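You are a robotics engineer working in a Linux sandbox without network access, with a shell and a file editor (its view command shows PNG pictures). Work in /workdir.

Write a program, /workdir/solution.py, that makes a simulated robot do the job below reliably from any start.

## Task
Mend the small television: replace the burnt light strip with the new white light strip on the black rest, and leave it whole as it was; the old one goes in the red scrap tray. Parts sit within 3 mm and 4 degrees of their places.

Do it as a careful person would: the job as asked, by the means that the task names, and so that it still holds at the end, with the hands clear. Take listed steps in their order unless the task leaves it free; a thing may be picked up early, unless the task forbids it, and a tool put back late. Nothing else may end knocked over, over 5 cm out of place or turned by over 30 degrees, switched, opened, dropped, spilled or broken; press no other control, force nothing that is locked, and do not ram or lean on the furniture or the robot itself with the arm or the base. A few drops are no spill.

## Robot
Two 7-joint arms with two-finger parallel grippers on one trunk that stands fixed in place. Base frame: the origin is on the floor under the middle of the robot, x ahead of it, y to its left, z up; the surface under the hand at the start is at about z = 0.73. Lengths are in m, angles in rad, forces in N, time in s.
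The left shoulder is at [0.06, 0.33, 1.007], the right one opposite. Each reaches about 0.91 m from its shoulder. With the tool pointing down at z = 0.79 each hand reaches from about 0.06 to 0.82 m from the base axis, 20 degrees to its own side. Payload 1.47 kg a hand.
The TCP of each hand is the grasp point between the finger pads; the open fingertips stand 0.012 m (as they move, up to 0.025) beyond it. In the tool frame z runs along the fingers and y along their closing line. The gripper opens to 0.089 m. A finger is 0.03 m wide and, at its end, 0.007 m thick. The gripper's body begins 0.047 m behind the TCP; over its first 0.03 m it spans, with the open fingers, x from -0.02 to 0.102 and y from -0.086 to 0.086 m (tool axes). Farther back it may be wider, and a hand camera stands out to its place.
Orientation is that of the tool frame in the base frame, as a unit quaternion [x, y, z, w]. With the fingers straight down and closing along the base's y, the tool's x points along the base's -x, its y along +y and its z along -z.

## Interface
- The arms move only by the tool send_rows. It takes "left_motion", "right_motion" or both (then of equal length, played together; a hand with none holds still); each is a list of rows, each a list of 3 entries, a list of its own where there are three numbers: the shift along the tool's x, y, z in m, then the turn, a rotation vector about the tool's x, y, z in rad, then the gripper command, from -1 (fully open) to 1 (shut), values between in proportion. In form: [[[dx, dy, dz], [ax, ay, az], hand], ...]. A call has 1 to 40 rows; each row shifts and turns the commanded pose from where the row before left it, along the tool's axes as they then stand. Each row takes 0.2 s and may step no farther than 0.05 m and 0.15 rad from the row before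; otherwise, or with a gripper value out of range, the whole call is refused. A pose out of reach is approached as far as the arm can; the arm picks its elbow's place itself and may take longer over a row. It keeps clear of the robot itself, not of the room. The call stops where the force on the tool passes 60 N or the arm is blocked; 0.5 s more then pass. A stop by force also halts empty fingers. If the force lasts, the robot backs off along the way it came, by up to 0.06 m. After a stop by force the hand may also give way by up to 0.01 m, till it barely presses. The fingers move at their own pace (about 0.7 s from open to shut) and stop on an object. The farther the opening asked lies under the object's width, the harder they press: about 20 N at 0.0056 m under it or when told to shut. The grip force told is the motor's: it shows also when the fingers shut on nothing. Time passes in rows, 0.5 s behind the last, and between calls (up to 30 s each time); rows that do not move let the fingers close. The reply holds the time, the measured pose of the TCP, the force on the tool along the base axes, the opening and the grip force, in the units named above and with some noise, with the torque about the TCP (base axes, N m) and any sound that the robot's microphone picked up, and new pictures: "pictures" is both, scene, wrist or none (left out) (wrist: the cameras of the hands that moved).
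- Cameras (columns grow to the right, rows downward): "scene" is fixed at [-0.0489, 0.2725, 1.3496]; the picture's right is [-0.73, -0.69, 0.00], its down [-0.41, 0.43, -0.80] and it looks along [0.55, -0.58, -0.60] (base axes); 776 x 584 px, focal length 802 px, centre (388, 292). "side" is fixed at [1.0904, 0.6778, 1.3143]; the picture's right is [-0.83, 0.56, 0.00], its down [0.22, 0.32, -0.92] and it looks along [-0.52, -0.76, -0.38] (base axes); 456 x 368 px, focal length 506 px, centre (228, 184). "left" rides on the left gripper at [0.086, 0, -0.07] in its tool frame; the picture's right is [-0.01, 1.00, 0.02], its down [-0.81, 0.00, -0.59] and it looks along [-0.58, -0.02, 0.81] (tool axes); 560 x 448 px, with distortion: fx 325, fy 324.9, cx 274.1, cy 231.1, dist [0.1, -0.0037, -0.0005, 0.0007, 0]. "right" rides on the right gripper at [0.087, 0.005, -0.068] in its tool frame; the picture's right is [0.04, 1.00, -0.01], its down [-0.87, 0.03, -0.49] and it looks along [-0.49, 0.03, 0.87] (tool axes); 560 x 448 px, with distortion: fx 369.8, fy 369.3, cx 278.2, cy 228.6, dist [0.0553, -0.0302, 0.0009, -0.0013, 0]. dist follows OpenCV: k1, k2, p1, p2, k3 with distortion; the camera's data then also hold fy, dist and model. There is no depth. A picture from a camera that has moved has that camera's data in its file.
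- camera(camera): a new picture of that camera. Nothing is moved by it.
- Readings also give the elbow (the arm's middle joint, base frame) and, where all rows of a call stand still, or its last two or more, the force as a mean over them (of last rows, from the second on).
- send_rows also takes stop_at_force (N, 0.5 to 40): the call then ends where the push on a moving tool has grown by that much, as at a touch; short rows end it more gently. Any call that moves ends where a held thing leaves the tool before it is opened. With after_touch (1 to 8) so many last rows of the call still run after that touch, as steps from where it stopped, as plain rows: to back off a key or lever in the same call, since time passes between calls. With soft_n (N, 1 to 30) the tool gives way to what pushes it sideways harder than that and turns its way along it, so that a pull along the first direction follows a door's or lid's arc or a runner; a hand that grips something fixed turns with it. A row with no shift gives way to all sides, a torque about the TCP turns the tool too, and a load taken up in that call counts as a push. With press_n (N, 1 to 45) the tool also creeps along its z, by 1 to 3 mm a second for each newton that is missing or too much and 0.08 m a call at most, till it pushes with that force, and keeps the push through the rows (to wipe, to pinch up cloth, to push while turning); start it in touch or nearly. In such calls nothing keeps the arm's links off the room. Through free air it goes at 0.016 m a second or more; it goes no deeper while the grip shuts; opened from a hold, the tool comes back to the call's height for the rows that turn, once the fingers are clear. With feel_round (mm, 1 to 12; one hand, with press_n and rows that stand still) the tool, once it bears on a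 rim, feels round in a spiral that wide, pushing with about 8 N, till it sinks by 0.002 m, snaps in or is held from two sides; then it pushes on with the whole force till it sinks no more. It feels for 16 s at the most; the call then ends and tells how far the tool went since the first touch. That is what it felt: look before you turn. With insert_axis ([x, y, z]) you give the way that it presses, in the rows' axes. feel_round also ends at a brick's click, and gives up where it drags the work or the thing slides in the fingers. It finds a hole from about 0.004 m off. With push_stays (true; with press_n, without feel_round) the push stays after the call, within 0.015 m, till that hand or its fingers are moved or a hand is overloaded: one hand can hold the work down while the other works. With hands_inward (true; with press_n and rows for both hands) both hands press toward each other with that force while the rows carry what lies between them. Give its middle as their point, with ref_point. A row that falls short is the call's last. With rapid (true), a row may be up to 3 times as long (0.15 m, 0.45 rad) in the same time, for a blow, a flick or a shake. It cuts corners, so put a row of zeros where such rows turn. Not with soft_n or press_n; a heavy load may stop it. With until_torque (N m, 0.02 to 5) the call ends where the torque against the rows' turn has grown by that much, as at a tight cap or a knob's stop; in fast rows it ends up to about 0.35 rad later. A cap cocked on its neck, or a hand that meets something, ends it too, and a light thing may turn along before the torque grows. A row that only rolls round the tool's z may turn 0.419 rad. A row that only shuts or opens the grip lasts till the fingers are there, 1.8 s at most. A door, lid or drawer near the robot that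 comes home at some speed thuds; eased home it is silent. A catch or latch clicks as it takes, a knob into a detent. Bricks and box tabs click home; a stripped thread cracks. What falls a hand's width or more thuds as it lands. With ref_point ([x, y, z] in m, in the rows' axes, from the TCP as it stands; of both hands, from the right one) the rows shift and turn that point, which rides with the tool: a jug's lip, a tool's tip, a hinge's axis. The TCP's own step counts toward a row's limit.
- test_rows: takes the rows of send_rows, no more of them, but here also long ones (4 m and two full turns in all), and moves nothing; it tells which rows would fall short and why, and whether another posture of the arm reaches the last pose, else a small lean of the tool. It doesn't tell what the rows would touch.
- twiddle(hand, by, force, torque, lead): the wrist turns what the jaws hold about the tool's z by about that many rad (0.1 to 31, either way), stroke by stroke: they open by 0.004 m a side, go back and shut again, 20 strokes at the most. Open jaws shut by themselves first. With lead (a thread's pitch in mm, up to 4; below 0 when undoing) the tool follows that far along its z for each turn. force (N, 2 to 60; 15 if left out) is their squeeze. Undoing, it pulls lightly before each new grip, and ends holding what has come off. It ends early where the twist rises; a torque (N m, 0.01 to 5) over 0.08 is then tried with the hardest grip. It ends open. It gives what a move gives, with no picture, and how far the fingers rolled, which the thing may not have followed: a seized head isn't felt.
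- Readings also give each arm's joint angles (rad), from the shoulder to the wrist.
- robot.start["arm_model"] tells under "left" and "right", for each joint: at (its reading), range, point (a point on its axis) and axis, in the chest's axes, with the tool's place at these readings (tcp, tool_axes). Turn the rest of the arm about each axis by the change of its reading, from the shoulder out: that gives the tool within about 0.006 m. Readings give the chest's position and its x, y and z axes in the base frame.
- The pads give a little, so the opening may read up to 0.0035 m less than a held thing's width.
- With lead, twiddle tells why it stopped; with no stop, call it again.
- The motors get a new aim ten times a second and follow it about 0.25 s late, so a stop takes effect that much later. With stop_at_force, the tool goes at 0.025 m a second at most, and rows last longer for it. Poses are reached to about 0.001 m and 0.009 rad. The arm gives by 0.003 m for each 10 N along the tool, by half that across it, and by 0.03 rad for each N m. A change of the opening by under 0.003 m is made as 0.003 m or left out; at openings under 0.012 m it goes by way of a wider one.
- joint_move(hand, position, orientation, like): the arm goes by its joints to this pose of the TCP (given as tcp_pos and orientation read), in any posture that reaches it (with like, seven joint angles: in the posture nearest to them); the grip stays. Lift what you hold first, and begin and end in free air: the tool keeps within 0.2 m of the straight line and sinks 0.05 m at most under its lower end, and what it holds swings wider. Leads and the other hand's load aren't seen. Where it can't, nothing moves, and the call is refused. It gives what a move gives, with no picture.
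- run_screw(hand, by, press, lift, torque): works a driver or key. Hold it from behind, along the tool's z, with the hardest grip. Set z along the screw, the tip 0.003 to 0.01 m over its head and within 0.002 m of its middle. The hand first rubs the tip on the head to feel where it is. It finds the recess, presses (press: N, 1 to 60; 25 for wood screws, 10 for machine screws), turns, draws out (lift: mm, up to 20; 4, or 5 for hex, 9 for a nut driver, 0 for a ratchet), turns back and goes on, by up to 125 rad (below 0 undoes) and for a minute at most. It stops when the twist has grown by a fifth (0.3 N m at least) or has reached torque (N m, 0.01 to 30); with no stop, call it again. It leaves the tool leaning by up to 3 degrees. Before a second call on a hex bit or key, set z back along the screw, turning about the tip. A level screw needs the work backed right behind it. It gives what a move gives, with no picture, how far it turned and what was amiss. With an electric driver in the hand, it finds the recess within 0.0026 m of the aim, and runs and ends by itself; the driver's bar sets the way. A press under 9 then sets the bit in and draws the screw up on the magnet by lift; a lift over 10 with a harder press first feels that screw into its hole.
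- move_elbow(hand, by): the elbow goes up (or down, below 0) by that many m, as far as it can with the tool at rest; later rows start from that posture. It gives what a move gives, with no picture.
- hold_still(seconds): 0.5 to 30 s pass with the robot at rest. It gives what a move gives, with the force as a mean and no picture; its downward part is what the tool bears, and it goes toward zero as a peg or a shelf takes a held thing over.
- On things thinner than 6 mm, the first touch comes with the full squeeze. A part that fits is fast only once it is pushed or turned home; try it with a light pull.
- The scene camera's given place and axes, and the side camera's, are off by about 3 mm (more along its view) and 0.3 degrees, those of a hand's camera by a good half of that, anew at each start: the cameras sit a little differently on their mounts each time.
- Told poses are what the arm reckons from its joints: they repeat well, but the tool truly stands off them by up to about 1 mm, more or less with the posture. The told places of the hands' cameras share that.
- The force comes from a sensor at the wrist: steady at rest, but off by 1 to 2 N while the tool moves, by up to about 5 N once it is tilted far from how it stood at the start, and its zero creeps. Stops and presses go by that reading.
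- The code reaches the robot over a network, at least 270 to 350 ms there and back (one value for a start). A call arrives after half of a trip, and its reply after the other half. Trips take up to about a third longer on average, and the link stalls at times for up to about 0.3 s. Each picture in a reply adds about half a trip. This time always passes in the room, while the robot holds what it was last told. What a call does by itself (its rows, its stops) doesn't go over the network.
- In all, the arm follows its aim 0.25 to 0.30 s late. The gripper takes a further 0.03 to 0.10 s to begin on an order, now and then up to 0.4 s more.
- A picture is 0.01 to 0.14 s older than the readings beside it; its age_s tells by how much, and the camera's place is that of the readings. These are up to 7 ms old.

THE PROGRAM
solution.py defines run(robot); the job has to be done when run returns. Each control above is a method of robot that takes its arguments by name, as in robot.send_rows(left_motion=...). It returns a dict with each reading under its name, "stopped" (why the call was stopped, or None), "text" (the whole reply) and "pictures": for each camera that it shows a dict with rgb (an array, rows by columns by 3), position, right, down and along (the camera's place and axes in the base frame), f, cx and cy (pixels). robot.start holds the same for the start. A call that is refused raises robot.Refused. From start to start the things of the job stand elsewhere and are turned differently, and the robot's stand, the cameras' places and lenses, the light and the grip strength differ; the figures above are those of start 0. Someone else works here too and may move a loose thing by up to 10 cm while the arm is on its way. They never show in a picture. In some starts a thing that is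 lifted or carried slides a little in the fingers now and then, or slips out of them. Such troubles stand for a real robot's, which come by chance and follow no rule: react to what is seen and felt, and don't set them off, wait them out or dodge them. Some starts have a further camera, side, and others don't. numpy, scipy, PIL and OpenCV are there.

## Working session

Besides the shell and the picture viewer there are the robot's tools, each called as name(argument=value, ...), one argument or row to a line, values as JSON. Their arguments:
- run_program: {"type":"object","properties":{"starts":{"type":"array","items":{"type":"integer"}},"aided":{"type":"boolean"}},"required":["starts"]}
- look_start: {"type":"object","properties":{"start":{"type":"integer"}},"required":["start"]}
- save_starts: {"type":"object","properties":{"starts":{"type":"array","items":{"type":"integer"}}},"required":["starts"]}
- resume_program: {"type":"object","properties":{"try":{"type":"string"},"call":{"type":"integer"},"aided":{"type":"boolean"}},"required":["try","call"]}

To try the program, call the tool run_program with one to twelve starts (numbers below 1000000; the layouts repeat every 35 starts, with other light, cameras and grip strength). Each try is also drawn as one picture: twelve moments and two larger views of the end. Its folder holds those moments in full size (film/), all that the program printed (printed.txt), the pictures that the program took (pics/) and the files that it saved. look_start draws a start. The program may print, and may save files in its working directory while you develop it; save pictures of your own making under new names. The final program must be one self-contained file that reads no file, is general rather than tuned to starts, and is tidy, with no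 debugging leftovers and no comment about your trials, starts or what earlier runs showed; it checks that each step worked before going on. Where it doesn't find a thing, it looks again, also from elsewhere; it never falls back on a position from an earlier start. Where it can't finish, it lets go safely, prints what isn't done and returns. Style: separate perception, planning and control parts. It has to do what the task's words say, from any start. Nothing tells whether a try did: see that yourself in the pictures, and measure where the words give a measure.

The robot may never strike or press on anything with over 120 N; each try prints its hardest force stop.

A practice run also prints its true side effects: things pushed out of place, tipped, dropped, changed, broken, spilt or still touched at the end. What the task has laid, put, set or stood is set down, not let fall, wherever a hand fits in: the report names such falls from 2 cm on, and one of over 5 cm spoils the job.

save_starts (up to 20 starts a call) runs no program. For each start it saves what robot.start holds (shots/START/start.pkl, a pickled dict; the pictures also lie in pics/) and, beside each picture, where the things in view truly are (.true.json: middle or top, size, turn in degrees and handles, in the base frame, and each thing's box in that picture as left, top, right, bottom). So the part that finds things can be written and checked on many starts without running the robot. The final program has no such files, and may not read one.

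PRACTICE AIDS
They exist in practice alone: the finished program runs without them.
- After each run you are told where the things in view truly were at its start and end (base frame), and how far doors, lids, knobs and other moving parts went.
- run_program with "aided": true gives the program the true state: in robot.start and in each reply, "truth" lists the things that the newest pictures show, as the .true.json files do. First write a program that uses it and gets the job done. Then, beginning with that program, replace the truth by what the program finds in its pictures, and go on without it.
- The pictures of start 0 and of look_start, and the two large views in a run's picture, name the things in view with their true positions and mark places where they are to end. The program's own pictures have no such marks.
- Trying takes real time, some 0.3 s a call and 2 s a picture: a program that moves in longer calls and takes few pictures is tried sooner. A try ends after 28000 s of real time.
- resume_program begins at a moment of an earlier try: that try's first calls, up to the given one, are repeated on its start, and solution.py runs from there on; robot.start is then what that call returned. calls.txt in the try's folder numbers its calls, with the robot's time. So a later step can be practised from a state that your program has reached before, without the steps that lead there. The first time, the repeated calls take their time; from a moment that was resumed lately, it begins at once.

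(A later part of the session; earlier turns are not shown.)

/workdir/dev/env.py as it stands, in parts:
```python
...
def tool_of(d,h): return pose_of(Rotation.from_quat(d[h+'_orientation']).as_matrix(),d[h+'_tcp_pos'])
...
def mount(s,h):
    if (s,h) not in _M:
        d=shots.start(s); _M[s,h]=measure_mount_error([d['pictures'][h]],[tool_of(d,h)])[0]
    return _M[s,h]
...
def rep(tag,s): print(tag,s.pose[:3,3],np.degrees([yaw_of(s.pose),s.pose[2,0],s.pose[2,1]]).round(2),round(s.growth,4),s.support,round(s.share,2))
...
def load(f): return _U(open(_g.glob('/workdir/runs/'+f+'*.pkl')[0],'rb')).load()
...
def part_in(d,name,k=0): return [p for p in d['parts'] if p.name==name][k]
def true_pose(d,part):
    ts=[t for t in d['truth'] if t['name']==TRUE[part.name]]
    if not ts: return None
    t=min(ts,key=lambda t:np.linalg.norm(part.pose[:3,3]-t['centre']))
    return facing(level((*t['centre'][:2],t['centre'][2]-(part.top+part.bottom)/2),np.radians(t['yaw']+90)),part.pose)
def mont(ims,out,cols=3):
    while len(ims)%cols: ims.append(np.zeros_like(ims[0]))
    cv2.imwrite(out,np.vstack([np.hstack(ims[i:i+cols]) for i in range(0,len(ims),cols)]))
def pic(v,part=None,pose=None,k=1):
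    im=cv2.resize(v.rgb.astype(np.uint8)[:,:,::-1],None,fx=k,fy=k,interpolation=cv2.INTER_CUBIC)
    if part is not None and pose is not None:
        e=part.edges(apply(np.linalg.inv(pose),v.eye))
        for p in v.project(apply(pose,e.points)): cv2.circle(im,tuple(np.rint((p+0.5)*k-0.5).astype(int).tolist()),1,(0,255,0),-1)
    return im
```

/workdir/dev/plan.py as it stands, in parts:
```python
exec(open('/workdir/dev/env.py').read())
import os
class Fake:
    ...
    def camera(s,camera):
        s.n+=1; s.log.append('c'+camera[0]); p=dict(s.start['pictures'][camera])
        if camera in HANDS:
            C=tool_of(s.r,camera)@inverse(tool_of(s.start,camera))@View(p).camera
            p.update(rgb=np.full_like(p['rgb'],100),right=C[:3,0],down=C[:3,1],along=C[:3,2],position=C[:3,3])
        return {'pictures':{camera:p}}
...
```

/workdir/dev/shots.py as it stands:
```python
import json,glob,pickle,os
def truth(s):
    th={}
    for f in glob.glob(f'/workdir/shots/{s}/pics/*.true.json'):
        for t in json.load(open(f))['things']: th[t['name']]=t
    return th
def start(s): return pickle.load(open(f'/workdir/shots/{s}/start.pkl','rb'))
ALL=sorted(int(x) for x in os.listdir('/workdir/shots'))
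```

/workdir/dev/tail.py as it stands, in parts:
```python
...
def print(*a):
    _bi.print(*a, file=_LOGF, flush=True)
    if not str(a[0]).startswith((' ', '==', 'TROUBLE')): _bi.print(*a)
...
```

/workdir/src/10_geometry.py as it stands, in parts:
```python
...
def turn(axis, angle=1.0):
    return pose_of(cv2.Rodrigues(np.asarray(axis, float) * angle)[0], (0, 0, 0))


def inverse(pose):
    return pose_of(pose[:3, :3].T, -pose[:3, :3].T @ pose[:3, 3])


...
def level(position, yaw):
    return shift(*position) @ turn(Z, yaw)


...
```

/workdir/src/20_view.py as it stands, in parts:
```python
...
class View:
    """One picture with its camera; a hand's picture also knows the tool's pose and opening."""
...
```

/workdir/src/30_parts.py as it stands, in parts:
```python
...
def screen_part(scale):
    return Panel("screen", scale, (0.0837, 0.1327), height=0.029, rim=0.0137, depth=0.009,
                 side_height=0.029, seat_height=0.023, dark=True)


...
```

View /tmp/m.png

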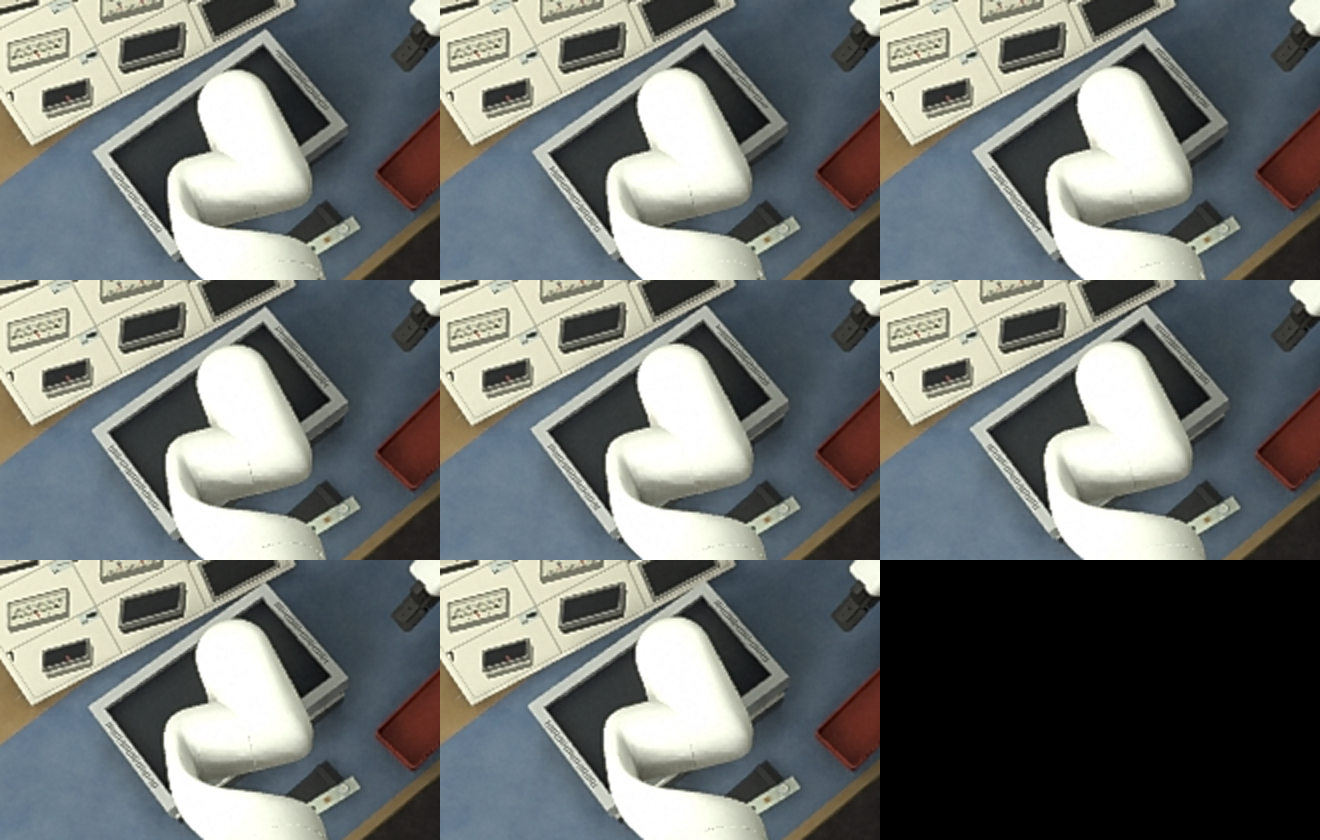

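```bash
cd /workdir && cat >> dev/env.py <<'E'
def picview(f,s,h=None,opening=0.0149):
    import json
    p=json.load(open('/workdir/runs/'+f+'.json')); p['rgb']=cv2.imread('/workdir/runs/'+f+'.png')[:,:,::-1]
    if h is None: return View(p)
    d=shots.start(s); m=inverse(tool_of(d,h))@View(d['pictures'][h]).camera
    return View(p,View(p).camera@inverse(m),opening,mount(s,h))
E
cat runs/038_start12/pics/062_left.json | head -30 | tr -d '\n '; python - <<'E'
exec(open('/workdir/dev/env.py').read())
v=picview('038_start12/pics/062_left',12,'left'); v2=picview('038_start12/pics/065_scene',12);v3=picview('038_start12/pics/064_right',12,'right',0)
p=screen_part(1.0677)
g=level((0.72,0.12,0.811+0.0155),np.radians(5.4))
for a in (0,0.04,0.09):
  for vv in (v,v2):
    s=fit(p,[vv],g@turn(Y,a),ANY_POSE,0.006); rep('a',s)
s=fit(p,[v],g@turn(Y,0.09),ANY_POSE,0.006)
mont([pic(v,p,s.pose),pic(v3)],'/tmp/m.png',2)
E
```

```text
{"position":[0.6283,0.2006,0.9156],"right":[0.9889,0.1247,-0.0801],"down":[0.1478,-0.8705,0.4695],"along":[-0.0111,-0.4762,-0.8793],"f":337.5,"cx":280.1,"cy":217.4,"fy":337.6,"dist":[0.0684,-0.023,0.0006,-0.003,0],"model":"radial","age_s":0.053}a [0.7211 0.1201 0.832 ] [ 5.52 -1.57  0.69] 1.0 31 1.0
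a [0.723  0.1204 0.8252] [ 5.32 -4.7   0.43] 1.0 169 0.62
a [0.721  0.1201 0.8299] [ 5.51 -3.26  0.49] 1.0 31 1.0
a [0.723  0.1205 0.8253] [ 5.32 -4.74  0.43] 1.0 171 0.64
a [0.7209 0.1201 0.8266] [ 5.46 -5.2  -0.01] 1.0 17 1.0
a [0.7229 0.1206 0.8255] [ 5.32 -4.78  0.43] 1.0 172 0.64
```

View /tmp/m.png

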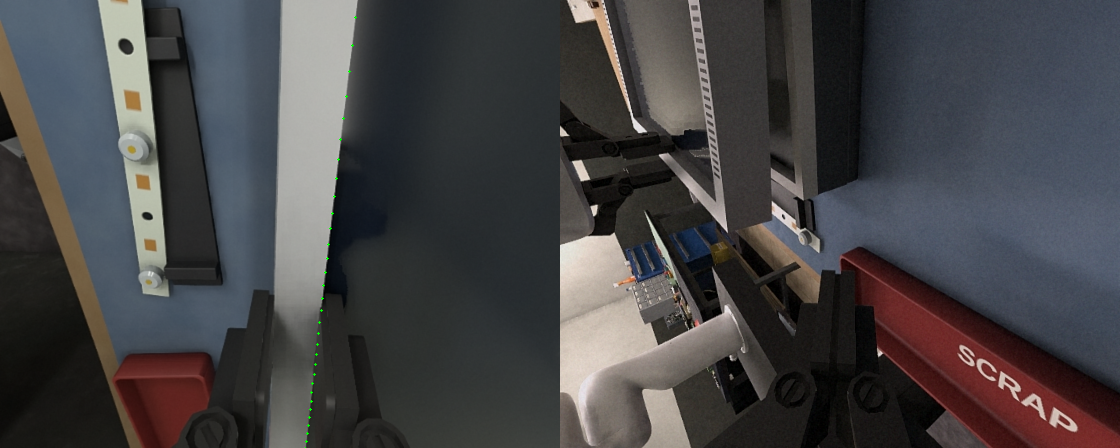

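```bash
cd /workdir && awk '/== step 11/{f=1} f' runs/037_start15/log.txt | cut -c1-200 | head -32; echo; cut -c1-200 runs/037_start11/log.txt | tail -32
```

```text
== step 11 put back the diffuser: call 168 t358 cpu 32
  169 send_ r2 t360 p[0.6194, -0.2043, 0.8787] F[0.1, 0.0, -0.2] w0.0000 q3=0.03 q7=-0.30 
  170 joint r t363 p[0.5976, -0.0635, 0.9747] F[0.7, 0.3, -0.1] w0.0000 q3=0.00 q7=-1.98 
  171 look right
     saw case [0.6971 0.1438 0.7665] [33.5  0.   0. ] size 0.9673 n89 0.85 moved [-2.  -2.  -0.4] ERR [-0.9 -1.2 -0.8] 0.5
  172 send_ l2 t365 p[0.6903, 0.0919, 0.8341] F[0.15, 0.35, 0.18] w0.0304 q3=0.10 q7=-0.70 
  173 send_ l10 t368 p[0.5175, 0.3699, 0.8523] F[0.0, 0.2, 0.4] w0.0304 q3=-0.01 q7=-1.10 
  174 look left
     saw diffuser [0.5806 0.4067 0.776 ] [32.6 -0.6 -0.3] size 0.9673 n93 1.00 moved [ 1.5 -1.9  0.2] ERR [ 0.5 -0.4  0.8] 0.6
  175 send_ l2 t369 p[0.5192, 0.3674, 0.812] F[0.2, 0.4, 0.5] w0.0304 q3=-0.01 q7=-1.10 
  176 send_ l17 t374 p[0.5196, 0.3673, 0.7906] F[0.1, 0.3, 0.5] w0.0304 q3=-0.01 q7=-1.11 ['touch']
  177 send_ l1 t375 p[0.5197, 0.3671, 0.7919] F[0.1, 0.5, 0.5] w0.0304 q3=-0.01 q7=-1.11 
  178 send_ l2 t376 p[0.5194, 0.367, 0.7919] F[-0.06, 0.31, 0.59] w0.0088 q3=-0.01 q7=-1.11 
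  179 send_ l16 t380 p[0.6357, 0.1038, 0.8108] F[0.0, 0.5, -1.6] w0.0088 q3=0.10 q7=-0.57 
  180 look right
     MISSED diffuser [0.697  0.1439 0.7937] [33.4  0.1 -0.1] size 0.9673 n0 0.00 moved [0. 0. 0.] ERR [ 1.  -0.1  0.5] 0.4
     MISSED diffuser [0.6853 0.1379 0.7772] [34.5 -0.2  1. ] size 0.9673 n19 0.72 moved [-11.   23.6 -16.5] ERR [-10.8  -6.  -16. ] 1.5
  181 send_ l7 t384 p[0.6352, 0.1035, 0.8131] F[0.11, 0.29, -1.91] w0.0088 q3=0.10 q7=-0.57 
  182 send_ l7 t386 p[0.6351, 0.1035, 0.8157] F[0.07, 0.25, -1.97] w0.0088 q3=0.10 q7=-0.57 
  183 send_ l16 t390 p[0.5188, 0.3672, 0.8037] F[0.3, 0.3, -1.9] w0.0088 q3=0.02 q7=-1.09 
  184 send_ l1 t391 p[0.5185, 0.3667, 0.8041] F[0.1, 0.3, -1.7] w0.0088 q3=0.02 q7=-1.10 
  185 send_ l13 t394 p[0.5205, 0.3676, 0.7923] F[0.3, 0.2, -0.6] w0.0088 q3=0.02 q7=-1.10 ['touch']
     short diffuser 0.3
  186 send_ l2 t396 p[0.5201, 0.3677, 0.7921] F[0.11, 0.32, 0.06] w0.0313 q3=0.02 q7=-1.10 
  187 send_ l3 t397 p[0.5195, 0.3669, 0.8518] F[0.2, 0.3, 0.0] w0.0313 q3=0.02 q7=-1.10 
  188 look left
     saw diffuser [0.5822 0.4061 0.7757] [32.7 -1.   0.1] size 0.9673 n94 1.00 moved [ 1.3 -0.3  1.1] ERR [ 1.1 -1.9  0.5] 0.7
TROUBLE put back the diffuser -> the diffuser doesn't show where it should be
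Couldn't put back the diffuser: the diffuser doesn't show where it should be.
== step 11 put back the diffuser: call 188 t397 cpu 33
  189 look right
     saw case [0.6971 0.1435 0.7676] [33.4  0.   0. ] size 0.9673 n235 0.90 moved [-0.1 -0.4  1.1] ERR [-0.9 -1.5  0.3] 0.4

  31 send_ l14 t84 p[0.5503, 0.1072, 0.878] F[0.3, 0.2, -0.1] w0.0360 q3=-0.03 q7=-1.20 
  32 look left
     saw screen [0.6243 0.1063 0.798 ] [-3.2  0.1 -0.1] size 0.9885 n106 0.89 moved [-1.4  3.3 -2.5] ERR [0.3 1.3 0.7] -0.2
TROUBLE take off the screen -> the right hand can't make way
Couldn't take off the screen: the right hand can't make way.
== step 2 take off the screen: call 32 t84 cpu 25
  33 send_ l1 t96 p[0.5483, 0.111, 0.8751] F[0.3, -0.1, -0.2] w0.0360 q3=-0.03 q7=-1.21 
  34 look left
     saw screen [0.6243 0.1062 0.7981] [-3.3  0.1 -0.3] size 0.9885 n97 0.86 moved [ 0.  -0.1  0.1] ERR [0.4 1.1 0.8] -0.3
TROUBLE take off the screen -> the right hand can't make way
Couldn't take off the screen: the right hand can't make way.
== step 2 take off the screen: call 34 t96 cpu 35
  35 send_ l1 t108 p[0.5483, 0.1109, 0.875] F[0.3, -0.2, -0.4] w0.0360 q3=-0.03 q7=-1.22 
  36 look left
     saw screen [0.6242 0.1061 0.798 ] [-3.3  0.  -0.2] size 0.9885 n86 0.86 moved [-0.1 -0.1 -0.1] ERR [0.2 1.  0.7] -0.3
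TROUBLE take off the screen -> the right hand can't make way
Couldn't take off the screen: the right hand can't make way.
== step 2 take off the screen: call 36 t108 cpu 44
  37 look left
     saw screen [0.6242 0.1059 0.798 ] [-3.3 -0.  -0.2] size 0.9885 n85 0.86 moved [-0.  -0.2 -0. ] ERR [0.2 0.8 0.7] -0.3
TROUBLE take off the screen -> the right hand can't make way
Couldn't take off the screen: the right hand can't make way.
== step 2 take off the screen: call 37 t108 cpu 54
  38 look left
     saw screen [0.6242 0.1057 0.7979] [-3.3 -0.1 -0.1] size 0.9885 n84 0.86 moved [ 0.  -0.2 -0. ] ERR [0.2 0.7 0.6] -0.3
TROUBLE take off the screen -> the right hand can't make way
Couldn't take off the screen: the right hand can't make way.
Not done: take off the screen; take off the diffuser; tell which strip is burnt; pull the first post; pull the second post; put the burnt strip in the scrap tray; fit the new strip; press on the first
  39 send_ l7 t135 p[0.4972, 0.1327, 1.0965] F[-0.1, 0.0, -0.4] w0.0360 q3=0.01 q7=-1.57 
  40 send_ r1 t136 p[0.4302, 0.2251, 0.8771] F[0.2, 0.8, 0.5] w0.0000 q3=-0.03 q7=0.40 
  41 joint r t139 p[0.3006, -0.0363, 0.9157] F[0.3, -0.4, -0.2] w0.0000 q3=0.01 q7=0.00 
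END call 41 t139 cpu 64
```

```bash
cd /workdir && awk '/== step 12/{f=1} f' runs/037_start8/log.txt | cut -c1-200 | head -70
```

```text
== step 12 put back the screen: call 194 t394 cpu 29
  195 send_ l1 t396 p[0.5337, 0.2544, 0.9282] F[-0.1, -0.9, -0.8] w0.0272 q3=-0.15 q7=-2.25 
  196 look left
     saw diffuser [0.5839 0.1172 0.7813] [17.  -0.   0.1] size 0.9336 n90 1.00 moved [0.7 0.2 0.8] ERR [0.9 1.2 0.3] 0.0
  197 send_ r2 t398 p[0.5163, 0.0939, 0.8586] F[-0.17, 0.14, 0.0] w0.0347 q3=0.05 q7=2.04 
  198 send_ r9 t400 p[0.6045, -0.1918, 0.8395] F[-0.2, 0.4, 0.1] w0.0347 q3=-0.06 q7=1.48 
  199 look right
     saw screen [ 0.6741 -0.1724  0.763 ] [17.4 -0.5  0.1] size 0.9336 n138 1.00 moved [ 1.  -1.   0.7] ERR [ 1.  -1.4  1.4] 0.4
  200 send_ r2 t402 p[0.6055, -0.1936, 0.7993] F[0.1, 0.2, 0.2] w0.0347 q3=-0.06 q7=1.48 
  201 send_ r16 t406 p[0.6058, -0.194, 0.7786] F[-0.1, 0.2, 0.7] w0.0347 q3=-0.06 q7=1.48 ['touch']
  202 send_ r1 t407 p[0.6058, -0.1941, 0.7795] F[-0.2, 0.1, 0.0] w0.0347 q3=-0.06 q7=1.48 
  203 send_ r2 t409 p[0.6055, -0.1938, 0.7797] F[-0.1, 0.23, 0.09] w0.0128 q3=-0.06 q7=1.48 
  204 send_ r17 t413 p[0.5159, 0.0971, 0.835] F[-0.3, 0.0, -2.2] w0.0128 q3=0.02 q7=2.04 
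  205 look left
     saw screen [0.5845 0.1201 0.8175] [17.1 -0.1 -0.2] size 0.9336 n101 0.97 moved [ 0.3  2.5 -0.2] ERR [ 0.5  1.1 -0. ] 0.1
  206 send_ r1 t415 p[0.5158, 0.0944, 0.8325] F[-0.1, 0.3, -1.7] w0.0128 q3=0.02 q7=2.04 
  207 look left
     saw screen [0.5846 0.1175 0.8146] [17.1 -0.  -0.2] size 0.9336 n102 0.94 moved [ 0.4  0.2 -0.7] ERR [0.6 1.5 0.1] 0.1
  208 send_ r1 t416 p[0.5148, 0.0939, 0.8295] F[-0.4, 0.3, -1.5] w0.0128 q3=0.02 q7=2.04 
  209 look left
     saw screen [0.5822 0.1201 0.8127] [16.9  0.3 -0.9] size 0.9336 n95 0.74 moved [-1.5  3.   0.7] ERR [-0.6  3.9  1.1] -0.1
  210 send_ r1 t418 p[0.5161, 0.0915, 0.8286] F[-0.1, 0.4, -1.7] w0.0128 q3=0.03 q7=2.02 
  211 send_ r18 t422 p[0.5157, 0.0915, 0.8112] F[-0.9, 3.0, -0.9] w0.0128 q3=0.02 q7=2.02 ['touch']
     short screen 2.5
  212 send_ r2 t423 p[0.5168, 0.0912, 0.8109] F[-0.3, 0.8, -0.06] w0.0355 q3=0.02 q7=2.02 
  213 send_ r3 t424 p[0.5167, 0.0909, 0.8706] F[-0.2, 0.2, -0.1] w0.0355 q3=0.02 q7=2.02 
  214 look left
     saw screen [0.5812 0.1248 0.7928] [17.2  0.2 -0.1] size 0.9336 n96 0.88 moved [-2.6  7.6 -1.2] ERR [-2.7 10.8  0.2] 0.2
TROUBLE put back the screen -> the screen doesn't lie in its seat
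Couldn't put back the screen: the screen doesn't lie in its seat.
== step 12 put back the screen: call 214 t424 cpu 30
  215 send_ r1 t426 p[0.5164, 0.0907, 0.8796] F[0.0, 0.2, -0.1] w0.0355 q3=0.02 q7=2.02 
  216 joint r t429 p[0.5041, 0.0933, 0.8836] F[0.0, 0.0, 0.4] w0.0355 q3=-0.03 q7=1.50 
  217 look right
     MISSED screen [0.5803 0.1241 0.7932] [17.3 -0.   0. ] size 0.9336 n164 0.36 moved [-0.9 -0.8  0.4] ERR [-3.8 10.1  0.7] 0.3
     saw screen [0.5833 0.1143 0.793 ] [17.3  0.1  0. ] size 0.9336 n240 1.00 moved [ 0.8 -1.5  0.2] ERR [-0.7  0.4  0.4] 0.3
== step 13 click the screen home: call 217 t429 cpu 31
  218 send_ r2 t431 p[0.504, 0.0932, 0.8836] F[-0.01, 0.21, -0.07] w0.0000 q3=-0.03 q7=1.50 
  219 joint r t434 p[0.5841, 0.1172, 0.8795] F[0.1, -0.1, 0.3] w0.0000 q3=-0.00 q7=1.98 
  220 send_ r1 t435 p[0.5839, 0.1172, 0.8667] F[-0.2, 0.3, -0.1] w0.0000 q3=-0.00 q7=1.98 
  221 look right
     MISSED screen [0.5835 0.117  0.7935] [17.3  0.1  0.1] size 0.9336 n142 1.00 moved [-0.4 -0.1  2.7] ERR [-0.5  3.1  1. ] 0.3
     MISSED screen [0.5854 0.1108 0.7935] [17.3  0.1  0.1] size 0.9336 n144 1.00 moved [-1.4 -0.4  2.7] ERR [ 1.4 -3.1  1. ] 0.3
  222 send_ r1 t437 p[0.5834, 0.1169, 0.8791] F[0.0, 0.2, -0.4] w0.0000 q3=-0.01 q7=1.98 
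  223 joint r t439 p[0.4869, 0.0801, 0.9541] F[0.1, 0.2, -0.1] w0.0000 q3=0.02 q7=1.19 
  224 look right
     saw screen [0.583  0.1143 0.7934] [17.3 -0.1  0.1] size 0.9336 n225 1.00 moved [ 0.  -1.   2.6] ERR [-1.   0.3  0.9] 0.3
  225 send_ r3 t442 p[0.5058, 0.0832, 0.884] F[-0.1, 0.4, -0.1] w0.0000 q3=-0.08 q7=1.48 
  226 look right
     saw screen [0.5831 0.1143 0.793 ] [17.3  0.1  0.1] size 0.9336 n245 1.00 moved [-0.6 -1.3 -0.4] ERR [-0.9  0.3  0.5] 0.3
  227 joint r t445 p[0.5825, 0.114, 0.8787] F[0.0, 0.1, -0.4] w0.0000 q3=-0.01 q7=1.97 
  228 send_ r1 t446 p[0.5832, 0.1145, 0.8699] F[-0.1, 0.2, -0.1] w0.0000 q3=-0.01 q7=1.97 
  229 look right
     MISSED screen [0.5842 0.1147 0.7936] [17.3  0.2  0.1] size 0.9336 n143 1.00 moved [1.2 0.4 0.6] ERR [0.3 0.7 1.1] 0.3
     saw screen [0.5875 0.1045 0.7936] [17.3  0.1  0.1] size 0.9336 n152 1.00 moved [  4.5 -13.5   0.6] ERR [ 3.5 -9.5  1.1] 0.3
  230 send_ r1 t448 p[0.587, 0.1053, 0.8695] F[-0.2, 0.1, 0.0] w0.0000 q3=-0.01 q7=1.95 
  231 look right
     saw screen [0.5875 0.1045 0.7934] [17.2  0.1  0.1] size 0.9336 n144 1.00 moved [ 0.   0.  -0.2] ERR [ 3.5 -9.5  0.9] 0.2
  232 send_ r2 t449 p[0.5881, 0.1042, 0.8235] F[0.3, 0.1, 0.4] w0.0000 q3=-0.01 q7=1.95 
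  233 send_ r15 t452 p[0.5881, 0.1042, 0.8093] F[0.2, 0.5, 0.5] w0.0000 q3=-0.01 q7=1.96 ['touch']
  234 send_ r5 t454 p[0.5882, 0.1043, 0.8093] F[-1.1, -0.64, 3.14] w0.0000 q3=-0.01 q7=1.96 
  235 send_ r5 t456 p[0.5881, 0.1044, 0.8092] F[-0.86, -0.52, 5.2] w0.0000 q3=-0.01 q7=1.96 
  236 send_ r5 t458 p[0.5881, 0.1046, 0.8092] F[-2.21, -1.59, 7.93] w0.0000 q3=-0.01 q7=1.96 
  237 send_ r5 t460 p[0.5881, 0.1045, 0.8091] F[-1.8, -0.31, 9.81] w0.0000 q3=-0.01 q7=1.96 
  238 send_ r5 t462 p[0.5881, 0.1045, 0.8091] F[-3.04, -1.27, 12.53] w0.0000 q3=-0.01 q7=1.96 
  239 send_ r5 t464 p[0.588, 0.1045, 0.809] F[-2.07, -1.68, 14.46] w0.0000 q3=-0.01 q7=1.96 
  240 send_ r5 t465 p[0.588, 0.1044, 0.809] F[-1.98, -0.65, 16.37] w0.0000 q3=-0.01 q7=1.96 
  241 send_ r5 t467 p[0.5879, 0.1044, 0.809] F[-1.69, -0.49, 18.53] w0.0000 q3=-0.02 q7=1.96 
  242 send_ r5 t469 p[0.5879, 0.1045, 0.8089] F[-2.7, -2.36, 21.25] w0.0000 q3=-0.02 q7=1.96 
  243 send_ r5 t471 p[0.5879, 0.1044, 0.8089] F[-2.35, -1.17, 23.13] w0.0000 q3=-0.02 q7=1.96 
```

```bash
cd /workdir && awk '/== step 12/{f=1} f' runs/037_start8/log.txt | cut -c1-200 | tail -9; python - <<'E'
exec(open('/workdir/dev/env.py').read())
ims=[]
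def masked(v,part=None,pose=None):
    im=pic(v,part,pose); im[v.open_area==0]=im[v.open_area==0]*np.array([0.6,0.6,1.0]); return im
for f,n in (('037_start15/v171','case'),('037_start15/v180','diffuser'),('037_start8/v209','screen'),('037_start8/v214','screen'),('037_start8/v221','screen'),('037_start8/v231','screen')):
    d=load(f); p=part_in(d,n); ims.append(masked(d['view'],p,true_pose(d,p)))
mont(ims,'/tmp/m.png')
E
cat >> dev/env.py <<'E'
def masked(v,part=None,pose=None):
    im=pic(v,part,pose); im[v.open_area==0]=im[v.open_area==0]*np.array([0.6,0.6,1.0]); return im
E
```

```text
  243 send_ r5 t471 p[0.5879, 0.1044, 0.8089] F[-2.35, -1.17, 23.13] w0.0000 q3=-0.02 q7=1.96 
  244 send_ r5 t473 p[0.5878, 0.1043, 0.8088] F[-1.11, -0.22, 23.62] w0.0000 q3=-0.02 q7=1.96 
  245 send_ r5 t475 p[0.5877, 0.1045, 0.8082] F[-1.93, -2.05, 26.12] w0.0000 q3=-0.02 q7=1.96 
  246 send_ r5 t476 p[0.5872, 0.1042, 0.8078] F[-2.8, -1.73, 28.23] w0.0000 q3=-0.02 q7=1.96 ['heard: snap']
  247 send_ r6 t478 p[0.5876, 0.1039, 0.8082] F[0.11, 0.32, 0.65] w0.0000 q3=-0.02 q7=1.96 
  248 send_ r2 t480 p[0.5873, 0.1039, 0.8692] F[0.1, 0.3, -0.3] w0.0000 q3=-0.02 q7=1.96 
  249 joint l t482 p[0.3995, 0.5007, 0.9146] F[-0.2, -0.5, -0.8] w0.0272 q3=-0.01 q7=-1.57 
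  250 send_ r9 t486 p[0.4194, -0.011, 1.0939] F[0.0, 0.2, -0.2] w0.0000 q3=0.05 q7=1.57 
END call 250 t486 cpu 33
```

View /tmp/m.png

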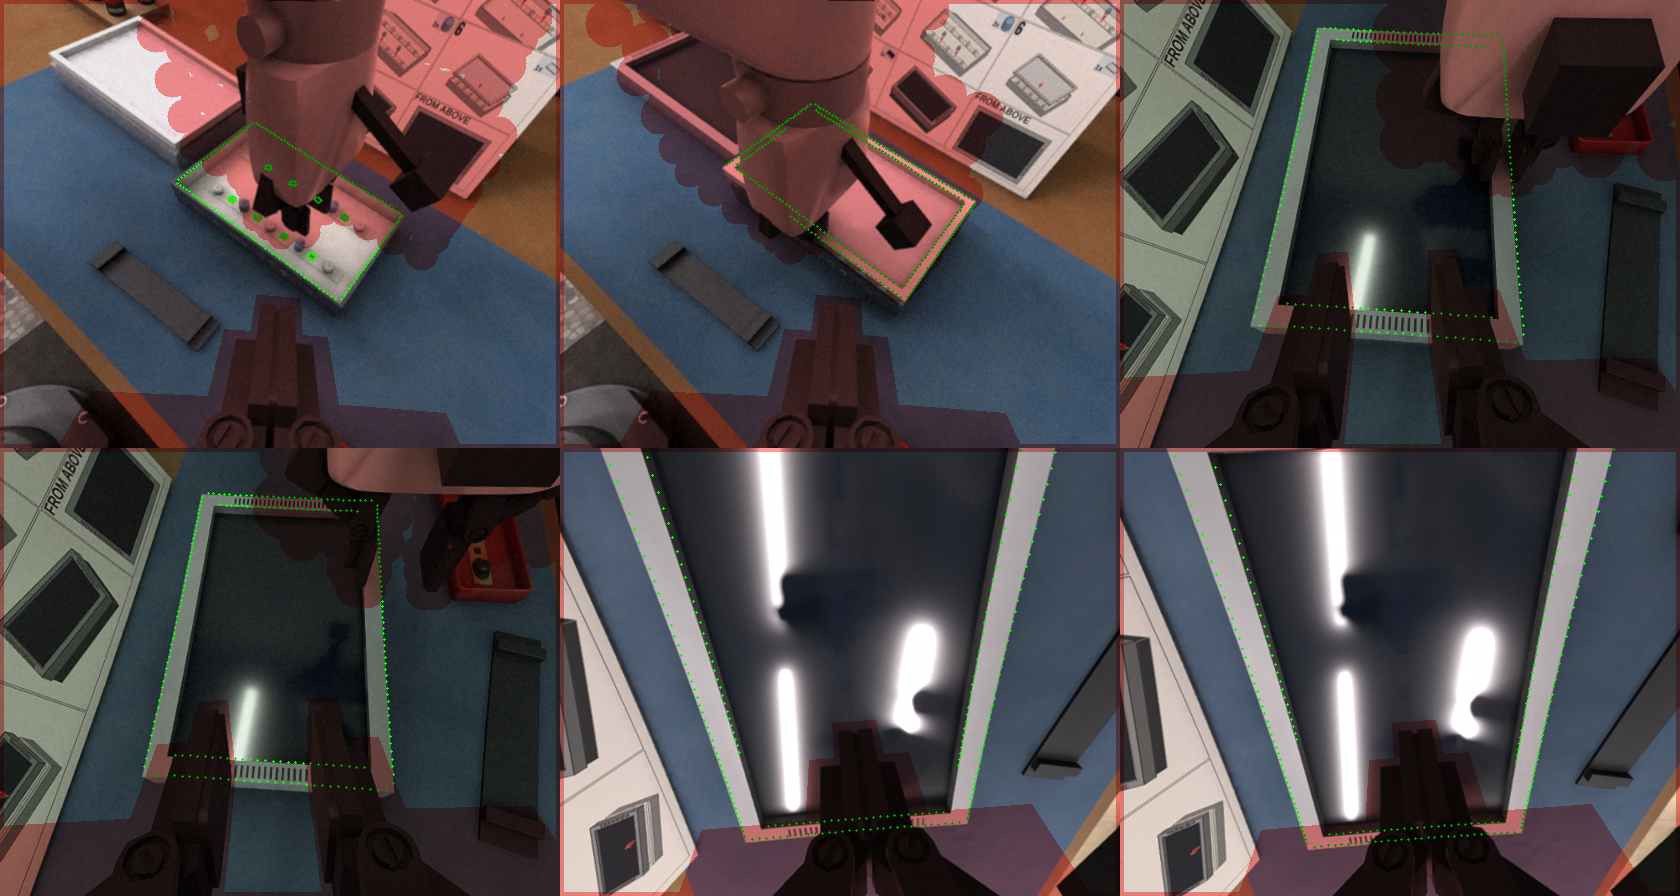

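View /workdir/runs/037_start15/film.png

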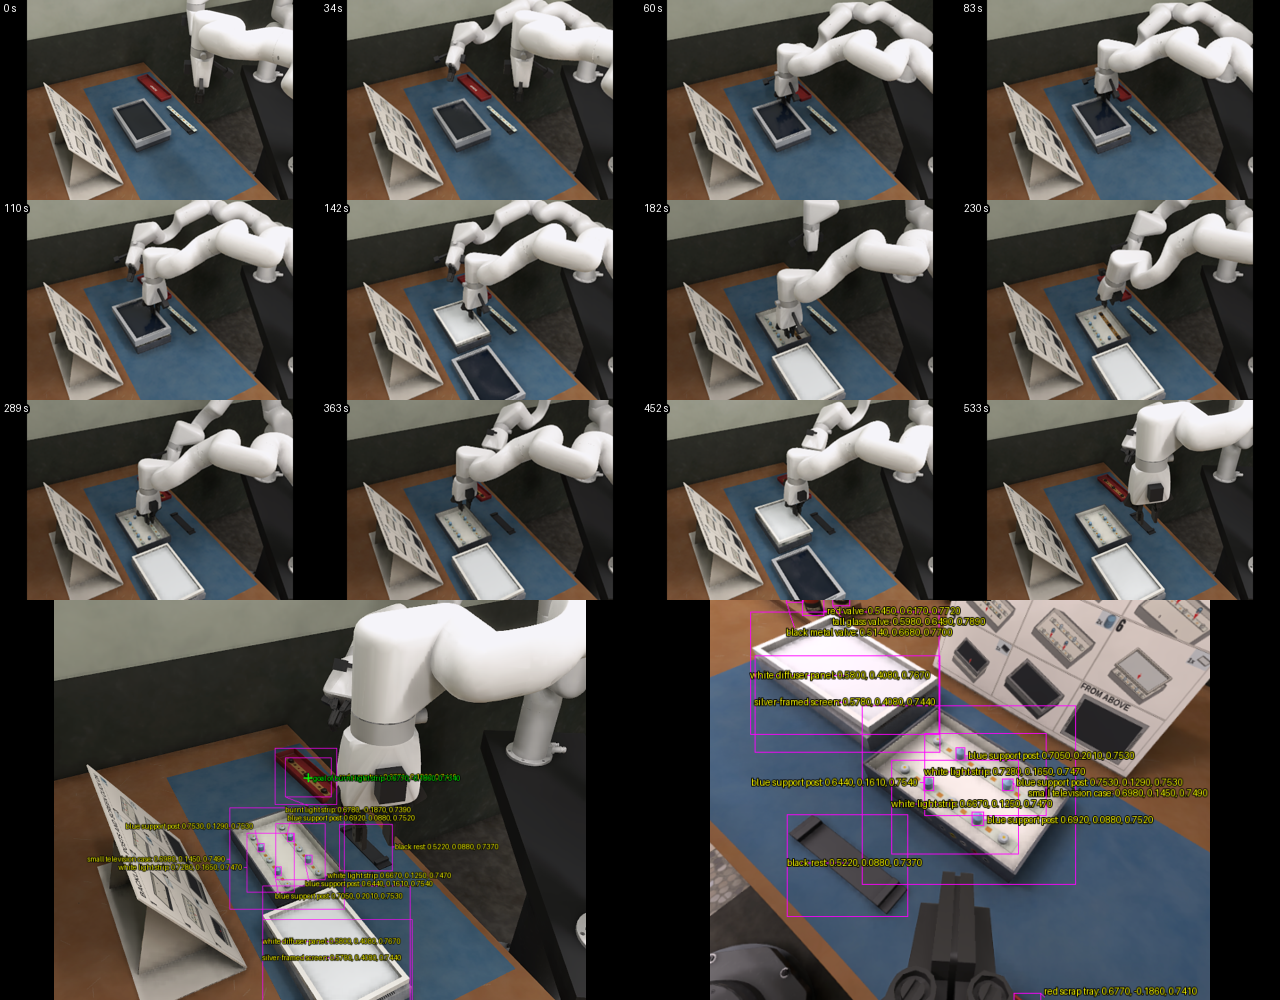

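```bash
cd /workdir && grep -B1 -E "MISSED (scrap|new)" runs/037_start{13,15,6,16}/log.txt | grep look; awk '/== step 9/{f=1} /== step 10/{f=0} f' runs/037_start6/log.txt | cut -c1-170 | head -50;  awk '/== step 2/{f=1} /== step 3/{f=0} f' runs/037_start15/log.txt | cut -c1-150 | sed -n 8,48p
```

```text
runs/037_start13/log.txt-  103 look right
runs/037_start13/log.txt-  116 look right
runs/037_start15/log.txt-  126 look left
runs/037_start6/log.txt-  102 look left
runs/037_start16/log.txt-  109 look right
== step 9 press on the first post: call 143 t326 cpu 49
  144 send_ l3 t328 p[0.4878, 0.1266, 0.8235] F[-0.2, -0.7, 0.0] w0.0299 q3=-0.19 q7=1.97 
  145 look left
     saw case [0.4875 0.0525 0.7619] [ 0.5 -0.   0. ] size 1.0363 n103 0.73 moved [-0.3  4.4  0.1] ERR [-0.5  4.5  0.2] 0.5
     saw post [0.4858 0.1303 0.7347] [ 0.3 -0.   0. ] size 1.0363 n38 1.00 moved [-1.1 -0.6 -0. ] ERR [-0.2 -0.7  0.2] -0.7
  146 send_ l2 t330 p[0.4859, 0.1303, 0.7812] F[-0.1, -0.5, 0.1] w0.0299 q3=-0.17 q7=1.94 
  147 send_ l13 t334 p[0.4855, 0.1304, 0.7628] F[0.1, -0.6, 0.4] w0.0299 q3=-0.16 q7=1.93 
  148 send_ l2 t335 p[0.4854, 0.1305, 0.7628] F[0.08, -0.56, 0.41] w0.0145 q3=-0.16 q7=1.93 
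  149 send_ l5 t337 p[0.4476, 0.0987, 0.7778] F[0.1, -0.3, 0.3] w0.0145 q3=-0.15 q7=2.06 
  150 send_ l1 t338 p[0.4474, 0.0993, 0.7749] F[-0.2, -0.5, 0.0] w0.0145 q3=-0.15 q7=2.06 
  151 send_ l11 t340 p[0.4479, 0.0991, 0.7719] F[0.1, -0.6, 0.6] w0.0145 q3=-0.15 q7=2.05 ['touch']
     short post 6.8
  152 send_ l2 t341 p[0.4474, 0.0991, 0.7766] F[-0.1, -0.7, 0.0] w0.0145 q3=-0.15 q7=2.06 
  153 send_ l1 t342 p[0.4501, 0.0987, 0.7754] F[-0.1, -0.4, 0.1] w0.0145 q3=-0.15 q7=2.06 
  154 send_ l11 t344 p[0.4504, 0.0981, 0.7718] F[-0.1, -0.3, 0.3] w0.0145 q3=-0.15 q7=2.06 ['touch']
     short post 6.7
  155 send_ l2 t345 p[0.4501, 0.0984, 0.7766] F[-0.1, -0.4, 0.2] w0.0145 q3=-0.15 q7=2.06 
  156 send_ l1 t346 p[0.4455, 0.0996, 0.775] F[0.1, -0.8, 0.0] w0.0145 q3=-0.15 q7=2.07 
  157 send_ l11 t348 p[0.4458, 0.0991, 0.7716] F[-0.1, -0.2, 0.0] w0.0145 q3=-0.15 q7=2.06 ['touch']
     short post 6.5
  158 send_ l2 t350 p[0.4457, 0.0991, 0.7767] F[0.1, -0.5, 0.2] w0.0145 q3=-0.15 q7=2.07 
  159 send_ l1 t351 p[0.4475, 0.1002, 0.7754] F[0.0, -0.6, 0.0] w0.0145 q3=-0.15 q7=2.06 
  160 send_ l11 t353 p[0.448, 0.1001, 0.7716] F[-0.1, -0.5, 0.3] w0.0145 q3=-0.15 q7=2.06 ['touch']
     short post 6.5
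  161 send_ l2 t354 p[0.4477, 0.1004, 0.7767] F[0.0, -0.6, 0.0] w0.0145 q3=-0.15 q7=2.06 
  162 send_ l1 t355 p[0.4473, 0.0965, 0.7751] F[0.1, -0.8, 0.1] w0.0145 q3=-0.15 q7=2.06 
  163 send_ l11 t358 p[0.4484, 0.0959, 0.7704] F[-0.4, -0.5, 1.4] w0.0145 q3=-0.15 q7=2.05 ['touch']
     short post 5.3
  164 send_ l21 t363 p[0.4482, 0.0966, 0.7696] F[0.13, -1.64, 2.7] w0.0145 q3=-0.15 q7=2.05 
  165 send_ l21 t368 p[0.4485, 0.0959, 0.7681] F[-0.41, -1.77, 4.66] w0.0145 q3=-0.14 q7=2.05 
  166 send_ l21 t373 p[0.4486, 0.0957, 0.7674] F[-0.18, -0.68, 6.36] w0.0145 q3=-0.14 q7=2.05 
  167 send_ l21 t378 p[0.4486, 0.0959, 0.7639] F[0.87, -0.39, 4.91] w0.0145 q3=-0.14 q7=2.05 ['heard: snap']
  168 send_ l6 t380 p[0.4477, 0.0966, 0.7639] F[1.17, -1.41, 2.89] w0.0145 q3=-0.14 q7=2.05 
  169 send_ l2 t382 p[0.4475, 0.0971, 0.7634] F[0.04, -0.55, 0.63] w0.0283 q3=-0.14 q7=2.05 
  170 send_ l3 t383 p[0.4472, 0.0966, 0.8238] F[0.0, -0.2, -0.1] w0.0283 q3=-0.17 q7=2.08 
  12 look left
     saw screen [0.7049 0.1373 0.7919] [32.6 -0.  -0.2] size 0.9673 n97 1.00 moved [-0.5  2.2  2.4] ERR [-1.1  2.2  2.8] 0.6
  13 send_ l2 t44 p[0.6928, 0.0177, 0.829] F[-0.2, 0.3, 0.3] w0.0349 q3=-0.05 q7=2.52 
  14 send_ l16 t48 p[0.6931, 0.0184, 0.8075] F[-0.5, 0.2, 0.7] w0.0349 q3=-0.05 q7=2.52 ['touch']
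  15 send_ l1 t49 p[0.6932, 0.0186, 0.8083] F[0.0, 0.3, 0.1] w0.0349 q3=-0.05 q7=2.52 
  16 send_ l2 t50 p[0.6931, 0.0183, 0.8083] F[-0.11, 0.08, 0.21] w0.0132 q3=-0.05 q7=2.52 
  17 send_ r1 t52 p[0.7832, -0.1115, 0.8455] F[0.0, 0.4, -0.3] w0.0000 q3=0.04 q7=-0.21 
  18 send_ r7 t55 p[0.7332, -0.0334, 0.7658] F[-0.1, 0.0, -0.2] w0.0000 q3=0.13 q7=-0.37 
  19 send_ r14 t58 p[0.7291, -0.0273, 0.7655] F[0.8, -0.7, -0.6] w0.0000 q3=0.13 q7=-0.38 ['touch']
  20 send_ l7 t60 p[0.6929, 0.0186, 0.8104] F[-0.6, 3.18, -5.35] w0.0132 q3=-0.04 q7=2.50 
          r p[0.7287, -0.0275, 0.7665] F[0.76, -2.31, 0.87] w0.0000
  21 send_ l5 t62 p[0.6933, 0.0182, 0.8109] F[-0.99, 4.14, -7.1] w0.0132 q3=-0.04 q7=2.50 
          r p[0.7291, -0.0278, 0.7659] F[1.43, -3.26, 1.73] w0.0000
  22 send_ l5 t64 p[0.6929, 0.0181, 0.8121] F[-1.24, 4.57, -8.21] w0.0132 q3=-0.03 q7=2.50 
          r p[0.7293, -0.0275, 0.7652] F[1.63, -3.72, 2.21] w0.0000
  23 send_ l5 t66 p[0.6933, 0.0179, 0.8126] F[-1.82, 5.44, -8.89] w0.0132 q3=-0.03 q7=2.50 
          r p[0.7297, -0.0274, 0.7647] F[2.09, -4.58, 2.79] w0.0000
  24 send_ l5 t68 p[0.6934, 0.0177, 0.8132] F[-2.29, 6.13, -9.58] w0.0132 q3=-0.03 q7=2.50 
          r p[0.7296, -0.0273, 0.7641] F[2.58, -5.37, 3.04] w0.0000
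  25 send_ l5 t70 p[0.6934, 0.0177, 0.8135] F[-2.19, 6.64, -10.55] w0.0132 q3=-0.03 q7=2.50 
          r p[0.7298, -0.0272, 0.7633] F[2.62, -6.22, 3.6] w0.0000
  26 send_ l5 t71 p[0.694, 0.0172, 0.814] F[-3.86, 7.49, -10.45] w0.0132 q3=-0.03 q7=2.50 
          r p[0.7301, -0.0275, 0.7634] F[3.97, -7.18, 3.29] w0.0000
  27 send_ l5 t73 p[0.6943, 0.0169, 0.8139] F[-4.71, 8.19, -10.42] w0.0132 q3=-0.03 q7=2.51 
          r p[0.7305, -0.0278, 0.7633] F[4.86, -7.62, 3.9] w0.0000
  28 send_ l5 t75 p[0.6952, 0.0171, 0.8144] F[-4.85, 9.29, -10.55] w0.0132 q3=-0.03 q7=2.50 
          r p[0.7313, -0.0277, 0.7638] F[4.53, -8.61, 5.43] w0.0000
  29 send_ l5 t77 p[0.6957, 0.017, 0.8141] F[-5.83, 10.22, -10.91] w0.0132 q3=-0.03 q7=2.51 
          r p[0.7318, -0.028, 0.7633] F[5.39, -9.59, 6.25] w0.0000
  30 send_ l5 t79 p[0.6962, 0.0169, 0.8137] F[-6.66, 10.68, -11.01] w0.0132 q3=-0.03 q7=2.51 
          r p[0.7324, -0.0278, 0.7628] F[5.96, -10.3, 7.31] w0.0000
  31 send_ l5 t81 p[0.7002, 0.0103, 0.8259] F[-3.68, 5.97, -1.06] w0.0132 q3=-0.02 q7=2.49 ['heard: pop']
          r p[0.726, -0.0218, 0.7536] F[3.63, -5.57, -0.91] w0.0000
  32 send_ l8 t83 p[0.6938, 0.0186, 0.8257] F[-0.39, -0.1, -1.67] w0.0132 q3=-0.05 q7=2.52 
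          r p[0.734, -0.034, 0.7654] F[-0.03, 0.09, -0.16] w0.0000
  33 send_ r7 t86 p[0.7836, -0.112, 0.8453] F[0.2, 0.2, 0.0] w0.0000 q3=0.06 q7=-0.21 
  34 send_ l36 t89 p[0.6941, 0.0185, 0.815] F[-0.3, 0.4, 0.4] w0.0132 q3=-0.05 q7=2.52 ['touch']
     short screen 36.7
  35 send_ l2 t90 p[0.6932, 0.0191, 0.8148] F[-0.09, 0.46, 0.18] w0.0349 q3=-0.05 q7=2.51 
  36 send_ l3 t92 p[0.6934, 0.0194, 0.8754] F[-0.3, 0.3, 0.1] w0.0349 q3=-0.06 q7=2.52 
  37 send_ l3 t96 p[0.642, 0.098, 0.8729] F[-0.5, 0.1, -0.2] w0.0349 q3=-0.11 q7=2.47 
```

```bash
cd /workdir && python - <<'E'
exec(open('/workdir/dev/env.py').read())
ims=[]
for f,n in (('037_start6/v145','case'),('037_start13/v103','scrap tray'),('037_start13/v116','scrap tray'),('037_start15/v126','new strip'),('037_start6/v102','scrap tray'),('037_start16/v109','scrap tray')):
    d=load(f); p=part_in(d,n); ims.append(masked(d['view'],p,p.pose))
mont(ims,'/tmp/m.png')
d=load('037_start6/v145'); p=part_in(d,'case')
for sl in (0.006,0.004,0.002): rep('case',fit(p,[d['view']],p.pose,LEVEL,sl))
print(true_pose(d,p)[:3,3])
E
grep -A8 "126 look" runs/037_start15/log.txt | cut -c1-170; grep -A8 "116 look" runs/037_start13/log.txt | cut -c1-170
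```

```text
case [0.4875 0.049  0.7619] [ 0.51 -0.    0.  ] 1.0 98 0.62
case [0.4875 0.049  0.7619] [ 0.51 -0.    0.  ] 1.0 98 0.62
case [0.4875 0.049  0.7619] [ 0.51 -0.    0.  ] 1.0 99 0.64
[0.488  0.048  0.7617]
  126 look left
     MISSED new strip [0.5337 0.0804 0.7612] [37.7 -2.1  0.1] size 0.9673 n42 0.25 moved [ 1.1 -2.6 -2. ] ERR [ 5.8 14.5 17. ] -0.3
     saw new strip [0.5278 0.0662 0.7451] [37.8 -0.7 -0.3] size 0.9673 n134 1.00 moved [  3.8  -9.5 -18.1] ERR [-0.1  0.2  0.8] -0.2
  127 send_ l1 t277 p[0.5273, 0.0666, 0.8313] F[-0.2, 0.2, -0.1] w0.0292 q3=0.03 q7=-0.41 
  128 look left
     saw new strip [0.5276 0.0659 0.7456] [37.8 -0.5 -0.5] size 0.9673 n138 1.00 moved [-0.2 -0.3  0.5] ERR [-0.4 -0.1  1.4] -0.2
  129 send_ l2 t279 p[0.5279, 0.0664, 0.7901] F[0.1, 0.1, 0.4] w0.0292 q3=-0.02 q7=-0.41 
  130 send_ l13 t283 p[0.5279, 0.0659, 0.7718] F[0.1, 0.2, 0.4] w0.0292 q3=-0.01 q7=-0.42 
  131 send_ l2 t284 p[0.528, 0.0659, 0.7719] F[0.08, 0.34, 0.34] w0.0145 q3=-0.01 q7=-0.42 
  116 look right
     MISSED scrap tray [ 0.4625 -0.1388  0.7558] [0.3 0.  0. ] size 1.0325 n114 1.00 moved [-1.1 -1.5 -0. ] ERR [-0.5  0.2 -1.5] 0.3
     MISSED scrap tray [ 0.4625 -0.1388  0.7558] [0.3 0.  0. ] size 1.0325 n114 1.00 moved [ 0.  -0.4  0. ] ERR [-0.5  0.2 -1.5] 0.3
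  117 send_ r1 t259 p[0.3843, -0.138, 0.8813] F[0.0, 0.2, -1.2] w0.0288 q3=0.05 q7=1.82 
  118 joint r t262 p[0.4451, -0.1386, 0.9936] F[0.3, 0.1, -0.9] w0.0288 q3=0.01 q7=0.67 
  119 look right
     saw scrap tray [ 0.4614 -0.1383  0.7558] [0.3 0.  0. ] size 1.0347 n114 1.00 moved [-1.1  0.1  0. ] ERR [-1.6  0.7 -1.5] 0.3
  120 send_ r4 t265 p[0.4389, -0.1486, 0.9437] F[0.2, 0.2, -0.7] w0.0288 q3=-0.16 q7=0.17 
  121 look right
```

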